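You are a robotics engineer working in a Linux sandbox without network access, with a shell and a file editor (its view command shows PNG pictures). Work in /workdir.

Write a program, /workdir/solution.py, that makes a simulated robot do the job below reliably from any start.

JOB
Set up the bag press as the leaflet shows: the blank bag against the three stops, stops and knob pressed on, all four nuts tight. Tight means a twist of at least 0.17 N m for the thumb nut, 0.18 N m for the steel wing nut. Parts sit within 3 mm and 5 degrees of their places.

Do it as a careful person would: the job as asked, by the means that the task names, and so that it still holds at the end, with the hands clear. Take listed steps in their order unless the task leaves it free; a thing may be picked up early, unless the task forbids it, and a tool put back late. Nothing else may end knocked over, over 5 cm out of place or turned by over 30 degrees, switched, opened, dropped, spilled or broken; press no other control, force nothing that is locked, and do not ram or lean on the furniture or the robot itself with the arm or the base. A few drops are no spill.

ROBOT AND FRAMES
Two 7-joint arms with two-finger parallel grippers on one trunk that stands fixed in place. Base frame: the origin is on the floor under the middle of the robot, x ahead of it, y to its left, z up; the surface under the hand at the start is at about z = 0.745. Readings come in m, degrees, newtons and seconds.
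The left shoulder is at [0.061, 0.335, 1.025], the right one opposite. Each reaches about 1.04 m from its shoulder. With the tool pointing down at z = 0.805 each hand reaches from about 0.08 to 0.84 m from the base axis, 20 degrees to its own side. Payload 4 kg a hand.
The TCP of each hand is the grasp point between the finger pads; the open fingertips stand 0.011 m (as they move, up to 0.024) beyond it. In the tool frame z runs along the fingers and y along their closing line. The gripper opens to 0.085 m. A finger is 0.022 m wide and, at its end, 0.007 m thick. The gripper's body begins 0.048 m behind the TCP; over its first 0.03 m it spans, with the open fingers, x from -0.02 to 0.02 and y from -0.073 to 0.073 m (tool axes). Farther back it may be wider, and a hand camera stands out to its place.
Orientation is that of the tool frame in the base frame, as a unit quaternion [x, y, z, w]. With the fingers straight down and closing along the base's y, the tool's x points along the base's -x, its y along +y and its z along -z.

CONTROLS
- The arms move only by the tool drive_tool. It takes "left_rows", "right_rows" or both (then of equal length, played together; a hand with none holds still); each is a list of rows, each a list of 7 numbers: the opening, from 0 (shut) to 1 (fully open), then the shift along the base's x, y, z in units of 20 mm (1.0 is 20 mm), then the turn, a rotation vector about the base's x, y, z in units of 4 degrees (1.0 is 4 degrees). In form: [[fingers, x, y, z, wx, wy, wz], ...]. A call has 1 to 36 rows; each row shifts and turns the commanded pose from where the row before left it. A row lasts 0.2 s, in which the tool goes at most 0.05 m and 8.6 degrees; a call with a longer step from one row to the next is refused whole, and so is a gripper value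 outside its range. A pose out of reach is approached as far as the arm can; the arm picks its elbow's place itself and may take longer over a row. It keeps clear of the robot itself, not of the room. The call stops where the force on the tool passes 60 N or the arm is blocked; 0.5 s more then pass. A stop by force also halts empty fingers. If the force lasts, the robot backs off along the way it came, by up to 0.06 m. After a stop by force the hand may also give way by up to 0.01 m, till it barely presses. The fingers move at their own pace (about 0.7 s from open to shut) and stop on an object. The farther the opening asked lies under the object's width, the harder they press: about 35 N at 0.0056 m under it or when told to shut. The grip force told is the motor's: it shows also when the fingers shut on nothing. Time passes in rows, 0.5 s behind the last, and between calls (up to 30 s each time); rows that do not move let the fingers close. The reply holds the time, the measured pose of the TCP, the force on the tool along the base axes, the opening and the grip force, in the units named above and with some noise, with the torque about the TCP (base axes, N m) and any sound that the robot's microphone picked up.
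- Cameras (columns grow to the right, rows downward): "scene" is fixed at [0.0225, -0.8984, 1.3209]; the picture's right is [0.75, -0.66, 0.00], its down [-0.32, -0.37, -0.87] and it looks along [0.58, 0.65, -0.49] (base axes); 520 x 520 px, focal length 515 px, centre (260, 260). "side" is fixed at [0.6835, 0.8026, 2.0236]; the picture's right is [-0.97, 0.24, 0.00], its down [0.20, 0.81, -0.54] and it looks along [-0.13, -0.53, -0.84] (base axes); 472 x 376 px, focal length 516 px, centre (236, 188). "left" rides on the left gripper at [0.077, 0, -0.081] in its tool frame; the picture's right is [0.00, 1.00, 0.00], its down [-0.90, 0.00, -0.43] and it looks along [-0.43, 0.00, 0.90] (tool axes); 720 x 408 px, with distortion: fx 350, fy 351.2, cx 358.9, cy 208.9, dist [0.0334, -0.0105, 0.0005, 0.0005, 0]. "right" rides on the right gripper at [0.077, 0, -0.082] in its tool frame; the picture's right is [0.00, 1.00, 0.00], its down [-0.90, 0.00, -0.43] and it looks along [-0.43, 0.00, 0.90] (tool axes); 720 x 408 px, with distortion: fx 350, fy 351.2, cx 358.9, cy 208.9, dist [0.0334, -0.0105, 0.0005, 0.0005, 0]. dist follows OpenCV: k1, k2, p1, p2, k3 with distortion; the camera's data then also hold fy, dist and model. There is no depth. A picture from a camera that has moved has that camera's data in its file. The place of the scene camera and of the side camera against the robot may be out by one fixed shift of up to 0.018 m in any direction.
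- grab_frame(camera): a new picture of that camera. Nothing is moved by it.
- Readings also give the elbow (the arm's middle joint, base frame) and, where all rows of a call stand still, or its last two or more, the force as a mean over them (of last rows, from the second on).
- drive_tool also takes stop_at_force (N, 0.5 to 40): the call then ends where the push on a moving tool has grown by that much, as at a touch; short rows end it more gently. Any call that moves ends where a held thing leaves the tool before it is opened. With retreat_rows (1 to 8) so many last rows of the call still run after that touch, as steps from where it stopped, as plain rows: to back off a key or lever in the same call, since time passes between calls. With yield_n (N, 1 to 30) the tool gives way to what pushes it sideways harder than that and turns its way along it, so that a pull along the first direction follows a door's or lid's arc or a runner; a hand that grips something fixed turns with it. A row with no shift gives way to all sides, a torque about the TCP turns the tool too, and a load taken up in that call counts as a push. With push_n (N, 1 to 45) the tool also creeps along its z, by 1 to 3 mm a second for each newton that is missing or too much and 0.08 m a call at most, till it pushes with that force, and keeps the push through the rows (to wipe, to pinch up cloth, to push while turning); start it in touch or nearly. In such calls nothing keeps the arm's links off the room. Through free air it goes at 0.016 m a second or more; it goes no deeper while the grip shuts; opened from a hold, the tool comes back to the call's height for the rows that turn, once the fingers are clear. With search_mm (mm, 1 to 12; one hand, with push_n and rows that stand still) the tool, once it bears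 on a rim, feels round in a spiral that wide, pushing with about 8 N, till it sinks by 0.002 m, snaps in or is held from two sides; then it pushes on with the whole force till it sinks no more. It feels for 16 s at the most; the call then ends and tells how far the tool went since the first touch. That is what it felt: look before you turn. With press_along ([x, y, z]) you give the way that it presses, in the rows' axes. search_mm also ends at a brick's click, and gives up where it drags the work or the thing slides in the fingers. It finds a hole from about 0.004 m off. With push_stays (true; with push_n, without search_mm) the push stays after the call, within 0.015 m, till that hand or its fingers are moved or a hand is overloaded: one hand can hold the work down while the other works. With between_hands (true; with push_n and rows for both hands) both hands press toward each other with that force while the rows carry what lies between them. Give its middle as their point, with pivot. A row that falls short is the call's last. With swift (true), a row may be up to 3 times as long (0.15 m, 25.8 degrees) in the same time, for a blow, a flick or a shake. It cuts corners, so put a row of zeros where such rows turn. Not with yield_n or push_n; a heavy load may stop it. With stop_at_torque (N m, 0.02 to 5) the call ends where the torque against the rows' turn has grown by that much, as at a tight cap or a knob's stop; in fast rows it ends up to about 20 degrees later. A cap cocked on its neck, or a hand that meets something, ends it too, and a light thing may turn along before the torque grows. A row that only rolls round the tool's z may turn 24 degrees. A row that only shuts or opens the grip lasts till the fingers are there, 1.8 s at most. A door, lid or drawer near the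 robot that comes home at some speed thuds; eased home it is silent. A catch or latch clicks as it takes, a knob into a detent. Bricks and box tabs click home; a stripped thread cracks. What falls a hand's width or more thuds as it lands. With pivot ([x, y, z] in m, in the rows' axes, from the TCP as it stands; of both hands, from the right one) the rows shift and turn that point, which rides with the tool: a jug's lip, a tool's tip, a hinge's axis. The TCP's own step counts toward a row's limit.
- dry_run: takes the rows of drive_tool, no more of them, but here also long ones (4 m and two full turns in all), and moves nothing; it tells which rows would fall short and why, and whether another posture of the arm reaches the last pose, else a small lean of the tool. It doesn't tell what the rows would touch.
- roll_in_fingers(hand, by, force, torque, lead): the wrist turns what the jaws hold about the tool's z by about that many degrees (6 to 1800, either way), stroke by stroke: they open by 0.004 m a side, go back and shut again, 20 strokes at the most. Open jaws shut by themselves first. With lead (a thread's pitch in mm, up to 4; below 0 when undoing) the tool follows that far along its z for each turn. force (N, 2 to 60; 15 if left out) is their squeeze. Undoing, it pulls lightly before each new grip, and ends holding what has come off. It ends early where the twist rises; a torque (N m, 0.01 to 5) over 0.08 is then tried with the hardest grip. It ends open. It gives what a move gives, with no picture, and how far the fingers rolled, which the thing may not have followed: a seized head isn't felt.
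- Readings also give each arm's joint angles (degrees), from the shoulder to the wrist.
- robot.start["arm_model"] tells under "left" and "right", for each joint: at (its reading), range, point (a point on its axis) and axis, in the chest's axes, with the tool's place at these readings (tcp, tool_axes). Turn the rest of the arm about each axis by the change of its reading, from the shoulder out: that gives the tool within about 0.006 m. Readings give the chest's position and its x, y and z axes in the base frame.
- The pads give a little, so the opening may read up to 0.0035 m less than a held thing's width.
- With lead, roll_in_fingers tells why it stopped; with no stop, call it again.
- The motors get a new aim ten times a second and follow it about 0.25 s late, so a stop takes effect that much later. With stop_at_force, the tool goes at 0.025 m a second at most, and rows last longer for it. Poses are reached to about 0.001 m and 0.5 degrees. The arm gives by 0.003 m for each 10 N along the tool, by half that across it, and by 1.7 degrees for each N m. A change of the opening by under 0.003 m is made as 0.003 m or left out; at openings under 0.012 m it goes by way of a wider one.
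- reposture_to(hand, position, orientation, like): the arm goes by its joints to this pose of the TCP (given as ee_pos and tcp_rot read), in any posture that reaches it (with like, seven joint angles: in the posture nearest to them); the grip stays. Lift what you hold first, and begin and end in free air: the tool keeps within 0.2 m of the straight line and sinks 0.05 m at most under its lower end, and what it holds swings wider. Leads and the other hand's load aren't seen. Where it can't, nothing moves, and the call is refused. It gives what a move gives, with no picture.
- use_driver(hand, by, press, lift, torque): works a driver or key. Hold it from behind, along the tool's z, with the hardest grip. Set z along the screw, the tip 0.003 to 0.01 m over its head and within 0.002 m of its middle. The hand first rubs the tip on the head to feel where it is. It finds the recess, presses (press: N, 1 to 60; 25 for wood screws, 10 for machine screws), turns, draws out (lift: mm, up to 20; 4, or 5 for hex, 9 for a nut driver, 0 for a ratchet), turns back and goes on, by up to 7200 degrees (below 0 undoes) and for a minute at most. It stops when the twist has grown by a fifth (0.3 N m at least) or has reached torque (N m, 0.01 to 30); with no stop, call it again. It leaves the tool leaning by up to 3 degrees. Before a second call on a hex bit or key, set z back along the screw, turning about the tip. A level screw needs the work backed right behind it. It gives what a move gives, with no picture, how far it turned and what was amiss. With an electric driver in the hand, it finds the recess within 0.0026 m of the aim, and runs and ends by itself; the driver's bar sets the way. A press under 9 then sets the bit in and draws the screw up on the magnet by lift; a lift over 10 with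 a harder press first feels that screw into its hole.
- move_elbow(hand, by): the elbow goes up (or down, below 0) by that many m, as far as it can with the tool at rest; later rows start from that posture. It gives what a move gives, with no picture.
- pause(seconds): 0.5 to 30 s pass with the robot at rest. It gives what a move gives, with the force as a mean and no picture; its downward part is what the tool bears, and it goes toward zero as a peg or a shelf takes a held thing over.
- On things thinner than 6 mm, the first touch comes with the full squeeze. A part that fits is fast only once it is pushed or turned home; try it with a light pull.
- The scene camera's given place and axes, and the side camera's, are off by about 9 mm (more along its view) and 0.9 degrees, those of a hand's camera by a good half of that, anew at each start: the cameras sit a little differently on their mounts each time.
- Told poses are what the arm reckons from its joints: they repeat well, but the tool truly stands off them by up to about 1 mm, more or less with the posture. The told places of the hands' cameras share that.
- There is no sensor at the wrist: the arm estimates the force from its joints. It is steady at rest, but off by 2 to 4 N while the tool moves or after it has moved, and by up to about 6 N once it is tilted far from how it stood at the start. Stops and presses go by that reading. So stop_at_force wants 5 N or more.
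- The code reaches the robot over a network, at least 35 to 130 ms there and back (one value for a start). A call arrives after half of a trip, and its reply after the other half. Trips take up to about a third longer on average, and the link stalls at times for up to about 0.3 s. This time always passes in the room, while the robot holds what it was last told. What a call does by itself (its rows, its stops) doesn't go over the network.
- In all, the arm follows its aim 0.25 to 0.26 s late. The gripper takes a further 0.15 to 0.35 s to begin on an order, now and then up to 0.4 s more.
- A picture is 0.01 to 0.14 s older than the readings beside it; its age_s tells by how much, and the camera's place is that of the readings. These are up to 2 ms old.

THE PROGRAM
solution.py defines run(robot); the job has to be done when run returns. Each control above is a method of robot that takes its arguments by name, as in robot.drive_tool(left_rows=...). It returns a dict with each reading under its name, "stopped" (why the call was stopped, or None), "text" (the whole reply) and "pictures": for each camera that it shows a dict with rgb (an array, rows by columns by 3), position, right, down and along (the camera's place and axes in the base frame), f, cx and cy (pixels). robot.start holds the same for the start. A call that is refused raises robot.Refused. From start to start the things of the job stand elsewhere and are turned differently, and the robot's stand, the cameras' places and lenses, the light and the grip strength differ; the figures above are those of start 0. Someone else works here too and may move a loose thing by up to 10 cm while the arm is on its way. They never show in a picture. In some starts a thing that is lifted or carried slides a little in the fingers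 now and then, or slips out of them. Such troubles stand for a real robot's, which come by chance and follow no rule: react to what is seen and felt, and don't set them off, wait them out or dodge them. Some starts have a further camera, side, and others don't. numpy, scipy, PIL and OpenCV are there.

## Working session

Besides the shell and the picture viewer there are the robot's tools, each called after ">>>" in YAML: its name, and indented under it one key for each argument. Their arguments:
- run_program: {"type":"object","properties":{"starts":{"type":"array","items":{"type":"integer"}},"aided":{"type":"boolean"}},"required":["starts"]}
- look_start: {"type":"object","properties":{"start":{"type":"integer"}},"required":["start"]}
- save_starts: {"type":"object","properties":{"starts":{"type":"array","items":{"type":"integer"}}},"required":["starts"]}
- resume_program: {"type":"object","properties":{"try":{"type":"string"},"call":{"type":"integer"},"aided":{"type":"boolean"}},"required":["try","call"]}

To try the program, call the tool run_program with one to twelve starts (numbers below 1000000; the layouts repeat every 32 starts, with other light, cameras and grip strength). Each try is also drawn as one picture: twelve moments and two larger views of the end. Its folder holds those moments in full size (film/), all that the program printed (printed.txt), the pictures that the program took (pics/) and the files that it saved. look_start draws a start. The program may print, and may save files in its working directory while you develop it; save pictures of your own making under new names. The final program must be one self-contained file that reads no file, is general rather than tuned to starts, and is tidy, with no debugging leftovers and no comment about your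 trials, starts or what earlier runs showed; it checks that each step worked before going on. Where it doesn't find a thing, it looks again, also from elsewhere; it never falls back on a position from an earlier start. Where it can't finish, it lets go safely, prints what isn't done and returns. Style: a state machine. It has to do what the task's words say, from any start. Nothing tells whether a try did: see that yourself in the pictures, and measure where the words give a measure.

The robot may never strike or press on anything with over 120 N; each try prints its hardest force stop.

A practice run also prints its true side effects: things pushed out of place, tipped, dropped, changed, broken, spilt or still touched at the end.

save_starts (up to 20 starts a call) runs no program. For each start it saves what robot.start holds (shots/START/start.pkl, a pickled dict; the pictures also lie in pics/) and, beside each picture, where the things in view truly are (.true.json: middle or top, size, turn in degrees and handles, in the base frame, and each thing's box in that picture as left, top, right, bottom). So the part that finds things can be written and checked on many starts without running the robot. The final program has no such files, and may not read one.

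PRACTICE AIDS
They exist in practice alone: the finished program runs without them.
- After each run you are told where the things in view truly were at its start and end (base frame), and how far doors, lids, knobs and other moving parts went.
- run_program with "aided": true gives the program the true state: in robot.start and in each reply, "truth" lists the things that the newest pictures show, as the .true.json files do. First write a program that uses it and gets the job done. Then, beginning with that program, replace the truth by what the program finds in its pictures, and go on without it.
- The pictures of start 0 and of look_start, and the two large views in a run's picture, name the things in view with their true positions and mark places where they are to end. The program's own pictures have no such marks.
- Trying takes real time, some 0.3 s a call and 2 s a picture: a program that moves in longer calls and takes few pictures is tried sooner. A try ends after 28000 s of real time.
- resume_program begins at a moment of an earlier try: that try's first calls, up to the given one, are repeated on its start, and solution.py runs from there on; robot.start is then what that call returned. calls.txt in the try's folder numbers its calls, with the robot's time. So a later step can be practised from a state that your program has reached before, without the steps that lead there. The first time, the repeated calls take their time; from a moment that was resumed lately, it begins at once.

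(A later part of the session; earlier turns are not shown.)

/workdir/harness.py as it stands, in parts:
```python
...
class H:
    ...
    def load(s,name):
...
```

>>> resume_program:
  try: "016_start59"
  call: 182
  aided: true

```text
start 59: the program ran to its end; ended at 817 s after 83 calls; force stops 0; side effects: none; picture: runs/017_start59/film.png
truly, at the start (base frame, m): screen rest middle [0.543, -0.533, 0.765], turned 19.0 degrees; screen rest middle [0.509, -0.307, 0.765], turned -13.0 degrees; hinge block middle [0.492, -0.471, 0.764], turned 5.0 degrees; hinge block middle [0.587, -0.28, 0.764], turned 175.0 degrees; hinge bar middle [0.538, 0.232, 0.776], turned -90.0 degrees; hinge keeper middle [0.459, -0.547, 0.758], turned 59.0 degrees; hinge keeper middle [0.66, -0.419, 0.758], turned -139.0 degrees; flat paper bag middle [0.604, 0.24, 0.815], turned -90.0 degrees; small printing screen middle [0.395, 0.232, 0.768], turned -90.0 degrees; clamp jaw middle [0.429, -0.432, 0.759], turned -90.0 degrees; clamp jaw middle [0.429, -0.494, 0.759], turned -90.0 degrees; small squeegee middle [0.597, -0.39, 0.789], turned -90.0 degrees; register stop middle [0.31, -0.295, 0.763], turned -90.0 degrees; register stop middle [0.264, -0.369, 0.763], turned -143.0 degrees; register stop middle [0.28, -0.418, 0.763], turned -175.0 degrees; thumb nut middle [0.401, -0.283, 0.762], turned 161.0 degrees
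truly, at the end (base frame, m): screen rest middle [0.35, -0.163, 0.783], turned -90.0 degrees; screen rest middle [0.509, -0.307, 0.765], turned -13.0 degrees; hinge block middle [0.565, 0.038, 0.782], turned -91.0 degrees; hinge block middle [0.564, -0.198, 0.782], turned -90.0 degrees; hinge bar middle [0.538, 0.232, 0.776], turned -90.0 degrees; hinge keeper middle [0.565, 0.037, 0.797], turned -91.0 degrees; hinge keeper middle [0.564, -0.198, 0.797], turned -90.0 degrees; flat paper bag middle [0.604, 0.24, 0.815], turned -90.0 degrees; small printing screen middle [0.395, 0.232, 0.768], turned -90.0 degrees; clamp jaw middle [0.429, -0.432, 0.759], turned -90.0 degrees; clamp jaw middle [0.429, -0.494, 0.759], turned -90.0 degrees; small squeegee middle [0.597, -0.39, 0.789], turned -90.0 degrees; register stop middle [0.31, -0.295, 0.763], turned -90.0 degrees; register stop middle [0.377, -0.202, 0.782], turned -56.0 degrees; register stop middle [0.377, 0.042, 0.781], turned -69.0 degrees; thumb nut middle [0.568, 0.038, 0.81], turned -105.0 degrees
roll t 610.2 [ 0.2 -0.5 -0.2] yaw 18.3 F [-0.9  1.1 -0.4] T [0.05, -0.13, -0.05] op 0.0346 | stops so far: 2, the hardest at 60 N / fingers rolled: 203.0 / strokes: 4 / stopped: the twist at the wrist rose to the torque asked for
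real 53
   truth [([0.568, 0.038, 0.81], -95.0, 0)]
shut t 613.5 [ 0.5 -1.  -0.8] yaw 60.3 F [-1.5  1.7 -0.8] T [-0.3, -0.32, 0.0] op 0.0224 | stops so far: 2, the hardest at 60 N
  tq [0.05, -0.02, 0.2] 0.87
  tq [0.05, -0.11, 0.31] 0.87
  tq [-0.2, -0.3, 0.21] 0.82
  tq [-0.31, -0.26, 0.39] 0.92
  tq [-0.07, -0.08, 0.21] 0.75
  tq [0.26, -0.1, 0.13] 0.72
   truth [([0.568, 0.038, 0.81], -105.0, 0)]
  tq open [0.01, 0.08, -0.04]
nut [ 0.569  -0.1976  0.8079] 1.1
stroke0 True t 637.5 [-0.5 -0.3 -0.6] yaw -49.9 F [-2.3 -0.9 -0.4] T [0.36, -0.33, -0.01] op 0.024 | stops so far: 2, the hardest at 60 N
stroke1 False t 652.3 [-2.1 -1.9  0.1] yaw -40.2 F [-3.7  0.4  0. ] T [0.17, -0.34, 0.08] op 0.0237 | stops so far: 2, the hardest at 60 N / stopped in row 19 (right hand): the torque grew by the amount asked; the commanded pose is now the measured one
stroke2 True t 665.8 [-0.4 -0.8  0.2] yaw -50.2 F [-4.2 -3.1 -0.1] T [0.23, -0.51, 0.05] op 0.0224 | stops so far: 2, the hardest at 60 N
stroke3 True t 678.1 [-0.6 -0.2 -0.1] yaw -50.3 F [-4.6  0.8  0.4] T [0.23, -0.06, 0.13] op 0.0221 | stops so far: 2, the hardest at 60 N
stroke14 False t 811.5 [-2.8 -1.4  0.4] yaw -36.0 F [-4.8  1.5  0. ] T [0.11, -0.42, 0.08] op 0.0221 | stops so far: 2, the hardest at 60 N / stopped in row 18 (right hand): the torque grew by the amount asked; the commanded pose is now the measured one
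real 260
nut [ 0.5689 -0.1983  0.8038] 1.1
```

```bash
cd /workdir; head -n 16 runs/017_start59/printed.txt | cut -c1-420
```

```text
roll t 610.2 [ 0.2 -0.5 -0.2] yaw 18.3 F [-0.9  1.1 -0.4] T [0.05, -0.13, -0.05] op 0.0346 | stops so far: 2, the hardest at 60 N / fingers rolled: 203.0 / strokes: 4 / stopped: the twist at the wrist rose to the torque asked for
real 53
   truth [([0.568, 0.038, 0.81], -95.0, 0)]
shut t 613.5 [ 0.5 -1.  -0.8] yaw 60.3 F [-1.5  1.7 -0.8] T [-0.3, -0.32, 0.0] op 0.0224 | stops so far: 2, the hardest at 60 N
  tq [0.05, -0.02, 0.2] 0.87
  tq [0.05, -0.11, 0.31] 0.87
  tq [-0.2, -0.3, 0.21] 0.82
  tq [-0.31, -0.26, 0.39] 0.92
  tq [-0.07, -0.08, 0.21] 0.75
  tq [0.26, -0.1, 0.13] 0.72
   truth [([0.568, 0.038, 0.81], -105.0, 0)]
  tq open [0.01, 0.08, -0.04]
nut [ 0.569  -0.1976  0.8079] 1.1
stroke0 True t 637.5 [-0.5 -0.3 -0.6] yaw -49.9 F [-2.3 -0.9 -0.4] T [0.36, -0.33, -0.01] op 0.024 | stops so far: 2, the hardest at 60 N
stroke1 False t 652.3 [-2.1 -1.9  0.1] yaw -40.2 F [-3.7  0.4  0. ] T [0.17, -0.34, 0.08] op 0.0237 | stops so far: 2, the hardest at 60 N / stopped in row 19 (right hand): the torque grew by the amount asked; the commanded pose is now the measured one
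stroke2 True t 665.8 [-0.4 -0.8  0.2] yaw -50.2 F [-4.2 -3.1 -0.1] T [0.23, -0.51, 0.05] op 0.0224 | stops so far: 2, the hardest at 60 N
```

```bash
cd /workdir
for r in runs/009_*; do echo $r $(stat -c %y $r/solution.py | cut -c12-19) $(stat -c %y $r/pics/*_left.png | sort | sed -n '2p;$p' | cut -c12-19) $(stat -c %y $r/film.png | cut -c12-19) $(tail -n1 $r/calls.txt); done; cat > tmp/t.py <<'E'
import json,glob,collections,numpy as np
C=collections.defaultdict(list)
for n in range(32):
    T=json.load(open(glob.glob(f'shots/{n}/pics/*scene.true.json')[0])); T=T['things'] if isinstance(T,dict) else T
    b=[t for t in T if 'bag' in t['name']][0]['centre']; C[(round(b[0]-.159,3),round(b[1]-.32,2))].append(n)
for k in sorted(C): print(k,C[k])
E
./py tmp/t.py
```

```text
runs/009_start32 21:37:28 00:00:00 00:00:00 00:00:00 43 56.4 s drive_tool
runs/009_start39 21:37:22 00:00:00 00:00:00 00:00:00 43 54.5 s drive_tool
runs/009_start42 21:36:37 00:00:00 00:00:00 00:00:00 43 52.2 s drive_tool
runs/009_start46 21:37:26 00:00:00 00:00:00 00:00:00 43 54.3 s drive_tool
runs/009_start47 21:36:54 00:00:00 00:00:00 00:00:00 43 59.2 s drive_tool
runs/009_start51 21:36:46 00:00:00 00:00:00 00:00:00 43 52.3 s drive_tool
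runs/009_start53 21:36:36 00:00:00 00:00:00 00:00:00 43 48.7 s drive_tool
runs/009_start55 21:36:37 00:00:00 00:00:00 00:00:00 43 57.2 s drive_tool
runs/009_start57 21:37:01 00:00:00 00:00:00 00:00:00 43 54.5 s drive_tool
runs/009_start59 21:36:59 00:00:00 00:00:00 00:00:00 43 46.5 s drive_tool
runs/009_start62 21:36:33 00:00:00 00:00:00 00:00:00 43 45.0 s drive_tool
runs/009_start63 21:37:13 00:00:00 00:00:00 00:00:00 43 58.7 s drive_tool
(0.445, -0.08) [4, 27, 30]
(0.495, -0.13) [21]
(0.495, -0.03) [8, 31]
(0.495, 0.02) [19]
(0.495, 0.07) [20]
(0.545, -0.13) [22, 24]
(0.545, -0.08) [5, 13]
(0.545, -0.03) [1, 3, 6, 9, 12, 29]
(0.545, 0.02) [7, 10, 26]
(0.595, -0.08) [2, 18]
(0.595, -0.03) [0, 28]
(0.595, 0.02) [17, 25]
(0.645, -0.13) [23]
(0.645, -0.08) [11]
(0.645, -0.03) [15]
(0.645, 0.02) [16]
(0.645, 0.07) [14]
```

```bash
cd /workdir && wc -l src/*.py harness.py && ls exp runs | head -100
```

```text
  395 src/a_geom.py
  112 src/b_shapes.py
  123 src/b_things.py
  135 src/c_arm.py
  112 src/d_calib.py
  147 src/e_find.py
  151 src/f_world.py
  123 src/g_plan.py
  109 harness.py
 1407 total
exp:
arm1.py
p1.py
p2.py
p3.py
p4.py
p5.py
survey.py

runs:
003_start0
004_start1
005_start0
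006_start0
007_start0
008_start34
008_start36
009_start32
009_start39
009_start42
009_start46
009_start47
009_start51
009_start53
009_start55
009_start57
009_start59
009_start62
009_start63
010_start59
011_start59
012_start59
013_start59
014_start59
015_start59
016_start59
017_start59
```

```bash
cd /workdir && cat src/a_geom.py src/b_shapes.py
```

```text
"""Sets up the bag press as its leaflet shows.

The program is a state machine.  Every state does one thing, checks the outcome
in the hand cameras' pictures or by touch, and names the state that follows.
Lengths are in metres and angles in degrees, unless a name says otherwise.
"""
import copy
import functools
import itertools

import cv2
import numpy as np
from scipy import fft, sparse
from scipy.sparse.csgraph import connected_components
from scipy.sparse.linalg import spsolve
from scipy.spatial import ConvexHull
from scipy.spatial.distance import cdist
from scipy.spatial.transform import Rotation

MM = 1e-3
X, Y, Z = np.eye(3)
BENCH_LEVEL = 0.745


# ---------------------------------------------------------------- poses

def unit(v):
    return v / np.maximum(np.linalg.norm(v, axis=-1, keepdims=True), 1e-12)


def turn(axis, degrees):
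    return Rotation.from_rotvec(np.radians(degrees) * np.asarray(axis, float)).as_matrix()


def rotation_vector(matrix):
    return Rotation.from_matrix(matrix).as_rotvec(degrees=True)


def wrap(degrees, period=360.0):
    return (degrees + period / 2) % period - period / 2


def heading(v):
    return float(np.degrees(np.arctan2(v[1], v[0])))


def angle_between(a, b):
    return float(np.degrees(np.arccos(np.clip(unit(a) @ unit(b), -1, 1))))


def ramp(value, low, high):
    return np.clip((value - low) / (high - low), 0, 1)


class Pose:
    """A rigid motion; `a @ b` chains two of them and `a(points)` maps points."""

    def __init__(self, p=(0, 0, 0), R=np.eye(3)):
        self.p, self.R = np.array(p, float), np.array(R, float)

    def __matmul__(self, other):
        return Pose(self(other.p), self.R @ other.R)

    def __call__(self, points):
        return np.asarray(points, float) @ self.R.T + self.p

    @property
    def inv(self):
        return Pose(-self.p @ self.R, self.R.T)

    @property
    def yaw(self):
        return heading(self.R[:, 0])

    @property
    def tilt(self):
        return angle_between(self.R[:, 2], Z)

    def shifted(self, by):
        return Pose(self.p + by, self.R)

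    def raised(self, by):
        return self.shifted(by * Z)

    def turned(self, R, about):
        return Pose(about + R @ (self.p - about), R @ self.R)


def placed(x=0.0, y=0.0, z=0.0, yaw=0.0):
    return Pose((x, y, z), turn(Z, yaw))


# ---------------------------------------------------------------- shapes

def box(x0, x1, y0, y1, z0, z1):
    return np.array(list(itertools.product((x0, x1), (y0, y1), (z0, z1))), float)


def lathe(profile, at=(0, 0), sides=24, axes=(0, 1, 2)):
    """Corners of a turned body; the profile lists (radius, height)."""
    a = (np.arange(sides) + 0.5) * 2 * np.pi / sides
    points = np.zeros((len(profile) * sides, 3))
    points[:, axes] = np.vstack([np.c_[at[0] + r * np.cos(a), at[1] + r * np.sin(a), np.full(sides, h)]
                                 for r, h in profile])
    return points


def slab(outline, y0, y1):
    """Corners of a plate whose outline is drawn in x and z."""
    return np.array([(x, y, z) for x, z in outline for y in (y0, y1)], float)


def disc(centre, normal, radius):
    return np.array(centre, float) * MM, np.array(normal, float), radius * MM


class Shape:
    """A union of convex pieces (corners in mm) with round marks, such as holes, on its faces."""

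    def __init__(self, pieces, marks=(), step=1.5):
        self.pieces = [np.asarray(p) * MM for p in pieces]
        self.marks = marks
        self.corners = np.vstack(self.pieces)
        self.centre = (self.corners.min(0) + self.corners.max(0)) / 2
        self.radius = np.linalg.norm(self.corners - self.centre, axis=1).max()
        self.boxes = np.array([np.c_[p.min(0), p.max(0)].ravel() for p in self.pieces])
        hulls = [ConvexHull(p) for p in self.pieces]
        self.planes = [np.unique(h.equations.round(7), axis=0) for h in hulls]
        rows = [row for h in hulls for row in self._creases(h, step * MM)]
        rows = np.array(rows)
        rows = rows[self._is_crease(rows[:, :3], rows[:, 3:6], rows[:, 6:9])]
        rings = [row for mark in marks for row in self._ring(*mark)]
        self.is_mark = np.arange(len(rows) + len(rings)) >= len(rows)
        rows = np.vstack([rows] + rings)
        self.points, self.tangents, self.n1, self.n2 = (rows[:, i:i + 3] for i in (0, 3, 6, 9))
        self.weights = rows[:, 12] / (step * MM)
        self.smooth = ((self.n1 * self.n2).sum(1) > np.cos(np.radians(35))) & ~self.is_mark

    @staticmethod
    def _creases(hull, step):
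        for i, (face, neighbours) in enumerate(zip(hull.simplices, hull.neighbors)):
            for k, j in enumerate(neighbours):
                n1, n2 = hull.equations[i, :3], hull.equations[j, :3]
                if j > i and n1 @ n2 < 0.9999:
                    a, b = hull.points[np.delete(face, k)]
                    length = np.linalg.norm(b - a)
                    count = max(1, round(length / step))
                    for s in (np.arange(count) + 0.5) / count:
                        yield np.r_[a + s * (b - a), (b - a) / length, n1, n2, length / count]

    def _is_crease(self, points, tangents, normals):
        """Drops edges that are buried, or are mere seams between two pieces."""
        across = np.cross(tangents, normals)
        filled = np.zeros(len(points))
        for a in np.radians(np.arange(7.5, 360, 15)):
            filled += self.contains(points + 0.1 * MM * (np.cos(a) * normals + np.sin(a) * across))
        owners = sum((points @ p[:, :3].T + p[:, 3]).max(1) < 0.02 * MM for p in self.planes)
        return (owners == 1) | ((filled != 12) & (filled != 24))

    @staticmethod
    def _ring(centre, normal, radius):
        u = unit(np.cross(normal, (0.6, 0.7, 0.4)))
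        v = np.cross(normal, u)
        for a in np.arange(16) * np.pi / 8:
            out = np.cos(a) * u + np.sin(a) * v
            yield np.r_[centre + radius * out, np.cross(normal, out), normal, normal, 1.5 * MM]

    def gaps(self, points):
        """About how far the points lie outside; below zero inside."""
        return np.min([(points @ p[:, :3].T + p[:, 3]).max(1) for p in self.planes], 0)

    def contains(self, points, margin=0.0):
        return self.gaps(points) < margin

    def hides(self, points, eye, margin=-0.05 * MM):
        """Which of the points this shape hides from the eye (both in its own frame)."""
        hidden = np.zeros(len(points), bool)
        for p in self.planes:
            here = points @ p[:, :3].T + p[:, 3] - margin
            rate = p[:, :3] @ eye + p[:, 3] - margin - here
            t = -here / np.where(np.abs(rate) < 1e-12, 1e-12, rate)
            enter = np.where(rate < 0, t, 0).max(1)
            leave = np.where(rate >= 0, t, 1).min(1)
            hidden |= np.maximum(enter, 0) < np.minimum(leave, 1)
        return hidden

    def visible(self, eye):
        """Indices of the edge points that show as edges from the eye."""
        sight = unit(eye - self.points)
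        a, b = (sight * self.n1).sum(1), (sight * self.n2).sum(1)
        shown = np.flatnonzero(np.where(self.smooth, a * b < 0, np.maximum(a, b) > np.where(self.is_mark, 0.3, 0.02)))
        return shown[~self.hides(self.points[shown], eye)]


# ---------------------------------------------------------------- pictures

class View:
    """A picture with its camera; `mount` corrects the camera's told place and `grey` its colour cast."""

    def __init__(self, picture, mount=Pose(), grey=np.ones(3)):
        axes = np.array([picture["right"], picture["down"], picture["along"]], float).T
        self.told = Pose(picture["position"], Rotation.from_matrix(axes).as_matrix())
        self.pose = self.told @ mount
        self.rgb = np.ascontiguousarray(picture["rgb"])
        self.focal = np.array([picture["f"], picture.get("fy", picture["f"])])
        self.middle = np.array([picture["cx"], picture["cy"]])
        self.dist = np.array(picture.get("dist", np.zeros(5)), float)
        self.size = np.array(self.rgb.shape[1::-1])
        self.smooth = cv2.GaussianBlur(self.rgb.astype(np.float32), (0, 0), 0.7)
        self.grey = grey
        self.blockers, self.surfaces, self.tones = [], [], {}

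    def project(self, points):
        local = (np.asarray(points, float) - self.pose.p) @ self.pose.R
        depth = np.maximum(local[..., 2], 1e-3)
        x, y = np.clip(local[..., 0] / depth, -2, 2), np.clip(local[..., 1] / depth, -2, 2)
        k1, k2, p1, p2, _ = self.dist
        r2 = np.minimum(x * x + y * y, 3)
        gain = 1 + k1 * r2 + k2 * r2 * r2
        return np.stack([x * gain + 2 * p1 * x * y + p2 * (r2 + 2 * x * x),
                         y * gain + 2 * p2 * x * y + p1 * (r2 + 2 * y * y)], -1) * self.focal + self.middle

    def normalised(self, pixels):
        K = np.array([[self.focal[0], 0, self.middle[0]], [0, self.focal[1], self.middle[1]], [0, 0, 1]])
        return cv2.undistortPoints(np.array(pixels, float).reshape(-1, 1, 2), K, self.dist).reshape(-1, 2)

    def on_level(self, pixels, z):
        n = self.normalised(pixels)
        rays = np.c_[n, np.ones(len(n))] @ self.pose.R.T
        return self.pose.p + rays * ((z - self.pose.p[2]) / np.minimum(rays[:, 2], -1e-3))[:, None]

    def within(self, pixels, border=3):
        return ((pixels > border) & (pixels < self.size - 1 - border)).all(-1)

    def among(self, things):
        """The same view, knowing that these things may stand in the way."""
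        view = copy.copy(self)
        view.blockers = self.blockers + [(thing.shape, thing.pose, -0.3 * MM) for thing in things]
        view.__dict__.pop("open_area", None)
        return view

    def hidden(self, points):
        hidden = np.zeros(len(points), bool)
        sight = unit(points - self.pose.p)
        for shape, pose, margin in self.blockers:
            offset = pose(shape.centre) - self.pose.p
            near = np.flatnonzero(offset @ offset - (sight @ offset) ** 2 < (shape.radius + MM) ** 2)
            if len(near):
                back = pose.inv
                hidden[near] |= shape.hides(back(points[near]), back(self.pose.p), margin)
        return hidden

    def sees(self, points, border=3):
        """Which points lie in the picture and behind none of the known things in the way."""
        return self.within(self.project(points), border) & ~self.hidden(points)

    def coarse_points(self, z):
        """Where the rays through every fourth pixel meet this level."""
        grid = np.stack(np.meshgrid(*(np.arange(1.5, n, 4) for n in self.size)), -1)
        return self.on_level(grid.reshape(-1, 2), z), grid.shape[:2]

    def open_area(self):
        """The pixels in which no known thing covers the bench."""
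        points, shape = self.coarse_points(BENCH_LEVEL + 0.01)
        covered = cv2.dilate(self.hidden(points).reshape(shape).astype(np.uint8), np.ones((3, 3), np.uint8))
        return 1 - cv2.resize(covered, tuple(self.size), interpolation=cv2.INTER_NEAREST)

    def sample(self, pixels, image=None):
        pixels = pixels.astype(np.float32)
        return cv2.remap(self.smooth if image is None else image, pixels[..., 0], pixels[..., 1],
                         cv2.INTER_LINEAR, borderMode=cv2.BORDER_REPLICATE)

    def surroundings(self):
        """The colour of the bare surface round each pixel: a median over the surface that the pixel shows."""
        small = cv2.resize(self.rgb, tuple(self.size // 4), interpolation=cv2.INTER_AREA)
        surface = np.zeros(small.shape[:2], int)
        for number, thing in enumerate(self.surfaces, 1):
            points = thing.pose.inv(self.coarse_points(thing.pose.p[2] - 0.1 * MM)[0])
            surface[thing.shape.contains(points).reshape(surface.shape)] = number
        neutral = (np.indices(surface.shape).sum(0) % 2 * 255).astype(np.uint8)[..., None]
        around = small.copy()
        for number in np.unique(surface):
            counted = (surface == number) & (self.open_area[::4, ::4] > 0)
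            around[surface == number] = cv2.medianBlur(np.where(counted[..., None], small, neutral), 31)[surface == number]
        return cv2.resize(around, tuple(self.size), interpolation=cv2.INTER_NEAREST)

    def likeness(self, tone):
        """How much each pixel looks like this colour, from 0 to 1."""
        if not self.tones:
            r, g, b = (self.smooth / self.grey + 6).astype(np.float32).transpose(2, 0, 1)
            top, low = np.maximum(np.maximum(r, g), b), np.minimum(np.minimum(r, g), b)
            around = (self.surroundings() / self.grey + 6).astype(np.float32)
            lift = top / around.max(2)
            plain = ramp(low / top, 0.74, 0.86)
            paler = ramp(low / top - around.min(2) / around.max(2), 0.08, 0.18)
            white = plain * np.maximum(ramp(lift, 1.06, 1.22), paler * ramp(lift, 0.7, 0.9))
            shade = (r + g + b) / around.sum(2)
            black = ramp(low / top, 0.62, 0.76) * np.maximum(ramp(shade, 0.82, 0.66), paler * ramp(shade, 1.05, 0.9))
            self.tones.update(
                yellow=ramp((np.minimum(r, g) - b) / top, 0.3, 0.42),
                orange=ramp((r - b) / r, 0.58, 0.7) * ramp((r - g) / r, 0.2, 0.3) * ramp((g - b) / r, 0.1, 0.2),
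                red=ramp((r - g) / r, 0.27, 0.38) * ramp((g - b) / r, 0.2, 0.1),
                green=ramp((g - r) / g, 0.08, 0.18),
                blue=ramp((b - r) / b, 0.16, 0.3) * ramp((b - g) / b, 0.02, 0.1),
                wood=ramp((r - b) / r, 0.12, 0.24) * ramp((r - g) / r, 0.02, 0.08),
                steel=np.maximum(np.maximum(white, plain * paler), 0.6 * black), black=black, white=white, plain=plain)
        return self.tones[tone]

    def silhouette(self, shape, pose, origin, size):
        mask = np.zeros((size, size), np.float32)
        for piece in shape.pieces:
            pixels = np.round((self.project(pose(piece)) - origin) * 8).astype(np.int32)
            cv2.fillConvexPoly(mask, cv2.convexHull(pixels), 1, cv2.LINE_8, 3)
        return mask


# ---------------------------------------------------------------- fitting shapes to edges

EDGE_CONTRAST = 0.06


def shown_edges(view, shape, pose):
    """The shape's visible edge points: indices, places, pixels and normals in the picture."""
    index = shape.visible(pose.inv(view.pose.p))
    index = index[view.sees(pose(shape.points[index]))]
    points = pose(shape.points[index])
    pixels = view.project(points)
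    along = unit(view.project(points + 0.1 * MM * shape.tangents[index] @ pose.R.T) - pixels)
    return index, points, pixels, along[:, ::-1] * (1, -1)


def edge_offsets(view, pixels, normals, reach):
    """Looks across each expected edge: how far off the real one lies, and its contrast."""
    steps = np.arange(-reach - 1.5, reach + 1.6, 0.5)
    line = pixels[:, None] + steps[:, None] * normals[:, None]
    along = (normals[:, ::-1] * (1, -1))[:, None]
    profile = sum(view.sample(line + k * along) for k in (-1, 0, 1)) / 3
    slope = np.linalg.norm(profile[:, 2:] - profile[:, :-2], axis=2) / np.sqrt(3)
    slope /= profile.mean((1, 2))[:, None] + 20
    steps = steps[2:-2]
    before, mid, after = slope[:, :-2], slope[:, 1:-1], slope[:, 2:]
    merit = mid / (mid + EDGE_CONTRAST) * np.exp(-0.5 * (steps / reach) ** 2) * ((mid >= before) & (mid > after))
    row, best = np.arange(len(mid)), merit.argmax(1)
    before, mid, after = before[row, best], mid[row, best], after[row, best]
    fine = 0.25 * (after - before) / np.maximum(2 * mid - before - after, 1e-6)
    return steps[best] + np.clip(fine, -0.25, 0.25), mid * (merit[row, best] > 0)


def edge_support(views, shape, pose):
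    """How much of the shape's edges the pictures bear out, and how much of them they should show."""
    good = total = 0.0
    for view in views:
        index, _, pixels, normals = shown_edges(view, shape, pose)
        if len(index):
            offset, contrast = edge_offsets(view, pixels, normals, 2)
            merit = contrast ** 2 / (contrast ** 2 + (0.5 * EDGE_CONTRAST) ** 2) * np.exp(-0.5 * (offset / 0.8) ** 2)
            good += merit @ shape.weights[index]
            total += shape.weights[index].sum()
    return good, total


def edge_score(views, shape, pose):
    good, total = edge_support(views, shape, pose)
    return good / (total + 3)


def fit(views, shape, pose, slack, reaches=(6, 4, 3, 2, 2), axes=np.eye(3), anchor=None):
    """Moves the shape onto the edges in the pictures.

    `slack` tells how far it may stray from the anchor: mm along the three axes, degrees about them.
    """
    anchor = anchor or pose
    stiffness = 1 / (np.array(slack, float) * np.r_[[MM] * 3, [np.pi / 180] * 3]) ** 2
    for reach in reaches:
        centre = pose(shape.centre)
        rates, offsets, weights = [], [], []
        for view in views:
            index, points, pixels, normals = shown_edges(view, shape, pose)
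            if len(index):
                offset, contrast = edge_offsets(view, pixels, normals, reach)
                rate = np.stack([((view.project(points + 1e-5 * a) - pixels) * normals).sum(1) for a in np.eye(3)], 1) / 1e-5
                rates.append(np.c_[rate @ axes, np.cross(points - centre, rate) @ axes])
                offsets.append(offset)
                weights.append(shape.weights[index] * contrast ** 2 / (contrast ** 2 + EDGE_CONTRAST ** 2))
        if not rates:
            break
        J, offset, weight = np.vstack(rates), np.concatenate(offsets), np.concatenate(weights)
        strayed = np.r_[(centre - anchor(shape.centre)) @ axes, np.radians(rotation_vector(pose.R @ anchor.R.T)) @ axes]
        step = np.zeros(6)
        for scale in reach * np.array([0.7, 0.4, 0.25, 0.25]):
            w = weight / (1 + ((offset - J @ step) / scale) ** 2) ** 2
            step = np.linalg.solve(J.T @ (J * w[:, None]) + np.diag(stiffness), J.T @ (w * offset) - stiffness * strayed)
        pose = pose.turned(Rotation.from_rotvec(axes @ step[3:]).as_matrix(), centre).shifted(axes @ step[:3])
    return pose


# ---------------------------------------------------------------- the things, measured in mm

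def pin(x, y, radius, top, foot=0.0):
    return lathe([(radius, foot), (radius, top - 2.2), (radius - 1.2, top)], (x, y), 16)


def trough(length, width, height, inner_length, inner_width, y=0.0):
    a, b, c, d = length / 2, width / 2, inner_length / 2, inner_width / 2
    return [box(-a, a, y - b, y - d, 0, height), box(-a, a, y + d, y + b, 0, height),
            box(-a, -c, y - d, y + d, 0, height), box(c, a, y - d, y + d, 0, height)]


def bores(places, bottom, top, radius):
    return [disc((x, y, z), normal, radius) for x, y in places for z, normal in ((top, Z), (bottom, -Z))]


# The plate's frame lies in the middle of its top: x to the robot's right, y away from the robot.
STOP_PINS = [(-135, 1.3), (-122, -68.2), (122, -68.2)]
REST_PLACES = [(-83, -103.7), (83, -103.7)]
HINGE_STUDS = [(-118, 122.5), (118, 122.5)]
SLOT_Y = -138
PLATE_THICKNESS = 18 * MM
PLATE_PINS = ([pin(x, y, 3, 9) for x, y in STOP_PINS]
              + [pin(x + dx, y, 2.5, 14) for x, y in REST_PLACES for dx in (-8, 8)]
              + [pin(x, y + dy, 2.9, top) for x, y in HINGE_STUDS for dy, top in ((0, 40), (17, 28))])
PLATE_BODY = [box(-146, 146, -150.4, 150.4, -18, 0)] + trough(126, 22, 18, 114, 8.6, SLOT_Y)
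PLATE_SHAPE = Shape(PLATE_BODY, step=3)
PINS_SHAPE = Shape(PLATE_PINS, step=1)

WING = [(6, 3.9), (14.5, 8.6), (19.7, 18), (17, 23), (10, 21), (5.7, 12)]
BAR_STUDS = [(-55, 8), (55, 8)]
SCREEN_PIN = (0, -85)

STOP_SHAPE = Shape([lathe([(8.9, 0), (8.9, 17.8)])], [disc((0, 0, 0), -Z, 3)])
REST_SHAPE = Shape([box(-16, 16, -8, 8, 0, 22), box(-16, 16, 8, 25, 0, 3)], bores([(-8, 0), (8, 0)], 0, 22, 2.8))
BLOCK_SHAPE = Shape([box(-12, 12, -11.5, 25.5, 0, 21), box(-12, 12, -20.7, -11.5, 0, 10),
                     box(-12, 12, -30.5, -20.7, 0, 21)], bores([(0, 0), (0, 17)], 0, 21, 3.3))
KEEPER_SHAPE = Shape([box(-12, 12, -31, 25, 0, 9)], bores([(0, 0), (0, 17)], 0, 9, 3.3))
THUMB_NUT_SHAPE = Shape([lathe([(11.8, 5.2), (11.8, 16)]), lathe([(6, 0), (6, 5.2)])], bores([(0, 0)], 0, 16, 3.1))
JAW_SHAPE = Shape([box(-12, 12, -26, 14, 0, 8.3), box(-12, 12, 8.6, 14, -8.3, 0)], bores([(0, 0)], 0, 8.3, 3.3))
WING_NUT_SHAPE = Shape([lathe([(7.5, 0), (7.5, 12)]), slab(WING, -1.7, 1.7), slab([(-x, z) for x, z in WING], -1.7, 1.7)],
                       bores([(0, 0)], 0, 12, 3))
KNOB_SHAPE = Shape([lathe([(10, 12), (12, 14), (12, 23.7), (11.3, 25.3), (9.7, 26)]), lathe([(7, 0), (7, 12)])],
                   [disc((0, 0, 0), -Z, 3)])
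BAR_SHAPE = Shape([box(-105, 105, 0, 16, 0, 22), box(-105, 105, -20, 0, 0, 3), box(-105, -101, -20, 0, 3, 12),
                   box(101, 105, -20, 0, 3, 12), lathe([(3, -129), (3, 129)], (8.3, 13.8), 16, (1, 2, 0))]
                  + [pin(x, y, 2.9, 44, 22) for x, y in BAR_STUDS], step=2.5)
SCREEN_SHAPE = Shape(trough(200, 190, 20, 160, 150) + [box(-80, 80, -75, 75, 0, 0.5), pin(*SCREEN_PIN, 3, 29, 20)], step=3)
SQUEEGEE_SHAPE = Shape([box(-55, 55, -8.6, 8.6, 26, 65.6), box(-56, 56, -3, 3, 0, 26)], step=2.5)
BAG_SHAPE = Shape([box(-145, 110, -57.5, 57.5, 0, 1), box(123, 145, -57.5, 57.5, 0, 1),
                   box(110, 123, -57.5, -27, 0, 1), box(110, 123, 27, 57.5, 0, 1)], step=3)
HOLDER_SHAPE = Shape(trough(128, 22, 17, 116, 8.4), step=2.5)
BAG_STAND_SHAPE = Shape([box(-70, 70, -10.6, 10.6, 0, 21)], step=2.5)
MAT_THICKNESS = 9 * MM
MAT_SHAPE = Shape([box(-468.5, 468.5, -282.5, 282.5, -9, 0)], step=8)
LEAFLET_SHAPE = Shape([np.array([(x, y + dy, z) for x in (-210, 210) for y, z in ((0, 3), (148, 259)) for dy in (0, 1)])], step=6)
EASEL_SHAPE = Shape([np.array([(x, y, z) for x in (-210, 210) for y, z in ((-2, 0), (148, 260), (200, 260), (200, 0))])], step=6)

# The hand, in the tool's frame.
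DOWN = np.diag([1.0, -1.0, -1.0])
FULL_OPENING = 0.085
CAMERA_PLACE = np.array([0.077, 0, -0.081])
SHOULDER = np.array([0.061, 0.335, 1.025])
UPPER_ARM, FOREARM, WRIST_BEHIND = 0.42, 0.3143, 0.3095
PALM = [(-19, 19, -42, 42, -100, -47), (-38, 38, -38, 38, -330, -98), (35, 101, -15, 15, -122, -80),
        (-55, -30, -15, 15, -122, -80), (35, 83, -50, 50, -165, -139), (-55, 55, -55, 55, -365, -255)]


def fingertip(opening):
    """How far the fingertips stand beyond the TCP."""
    return (np.sqrt(57.2 ** 2 - (opening / MM / 2 - 6.5) ** 2) - 33.0) * MM


def hand_boxes(opening, least=None):
    """Boxes (x0, x1, y0, y1, z0, z1) round the hand as it shuts from this opening to the least: fingers first."""
    least = opening if least is None else least
    f, g, tip = least / MM / 2, opening / MM / 2, fingertip(least) / MM
    half = [(-7.5, 7.5, f, g + 6.5, tip - 38, tip), (-11, 11, f, g + 6.5, tip - 38, tip - 2),
            (-10, 10, g + 6.5, g + 13.5, tip - 38, tip - 6.5), (-19, 19, f - 2, g + 34, -100, tip - 36),
            (-14, 14, 0, max(68, g + 34), -100, tip - 62)]
    mirrored = [[b, (b[0], b[1], -b[3], -b[2], b[4], b[5])] for b in half]
    return np.array([b for pair in mirrored for b in pair] + PALM) * MM


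def box_corners(boxes):
    return boxes[:, list(itertools.product((0, 1), (2, 3), (4, 5)))].reshape(-1, 3)


def box_gaps(points, boxes):
    """How far each point lies outside the nearest box."""
    points = points[..., None, :]
    outside = np.maximum(np.maximum(boxes[:, 0::2] - points, points - boxes[:, 1::2]), 0)
    return np.sqrt((outside * outside).sum(-1).min(-1))


@functools.cache
def pad_shape(opening_mm):
    """Both finger pads: a carrier with a layer of rubber on it."""
    g, tip = opening_mm / 2, fingertip(opening_mm * MM) / MM
    edge = [(6.35 + 4.65 * np.cos(a), tip - 4.65 + 4.65 * np.sin(a)) for a in np.linspace(0, np.pi / 2, 5)] + [(11, tip - 37.1)]
    edge += [(-x, z) for x, z in edge]
    return Shape([slab(edge, side * (g + inner), side * (g + outer))
                  for side in (1, -1) for inner, outer in ((0.1, 1.45), (1.65, 6.65))])


@functools.cache
def finger_shape(opening_mm):
    """All of the fingers that the hand's own camera can see."""
    boxes = hand_boxes(opening_mm * MM)[4:8] / MM
    return Shape([p / MM for p in pad_shape(opening_mm).pieces] + [box(*b) for b in boxes], step=20)
```

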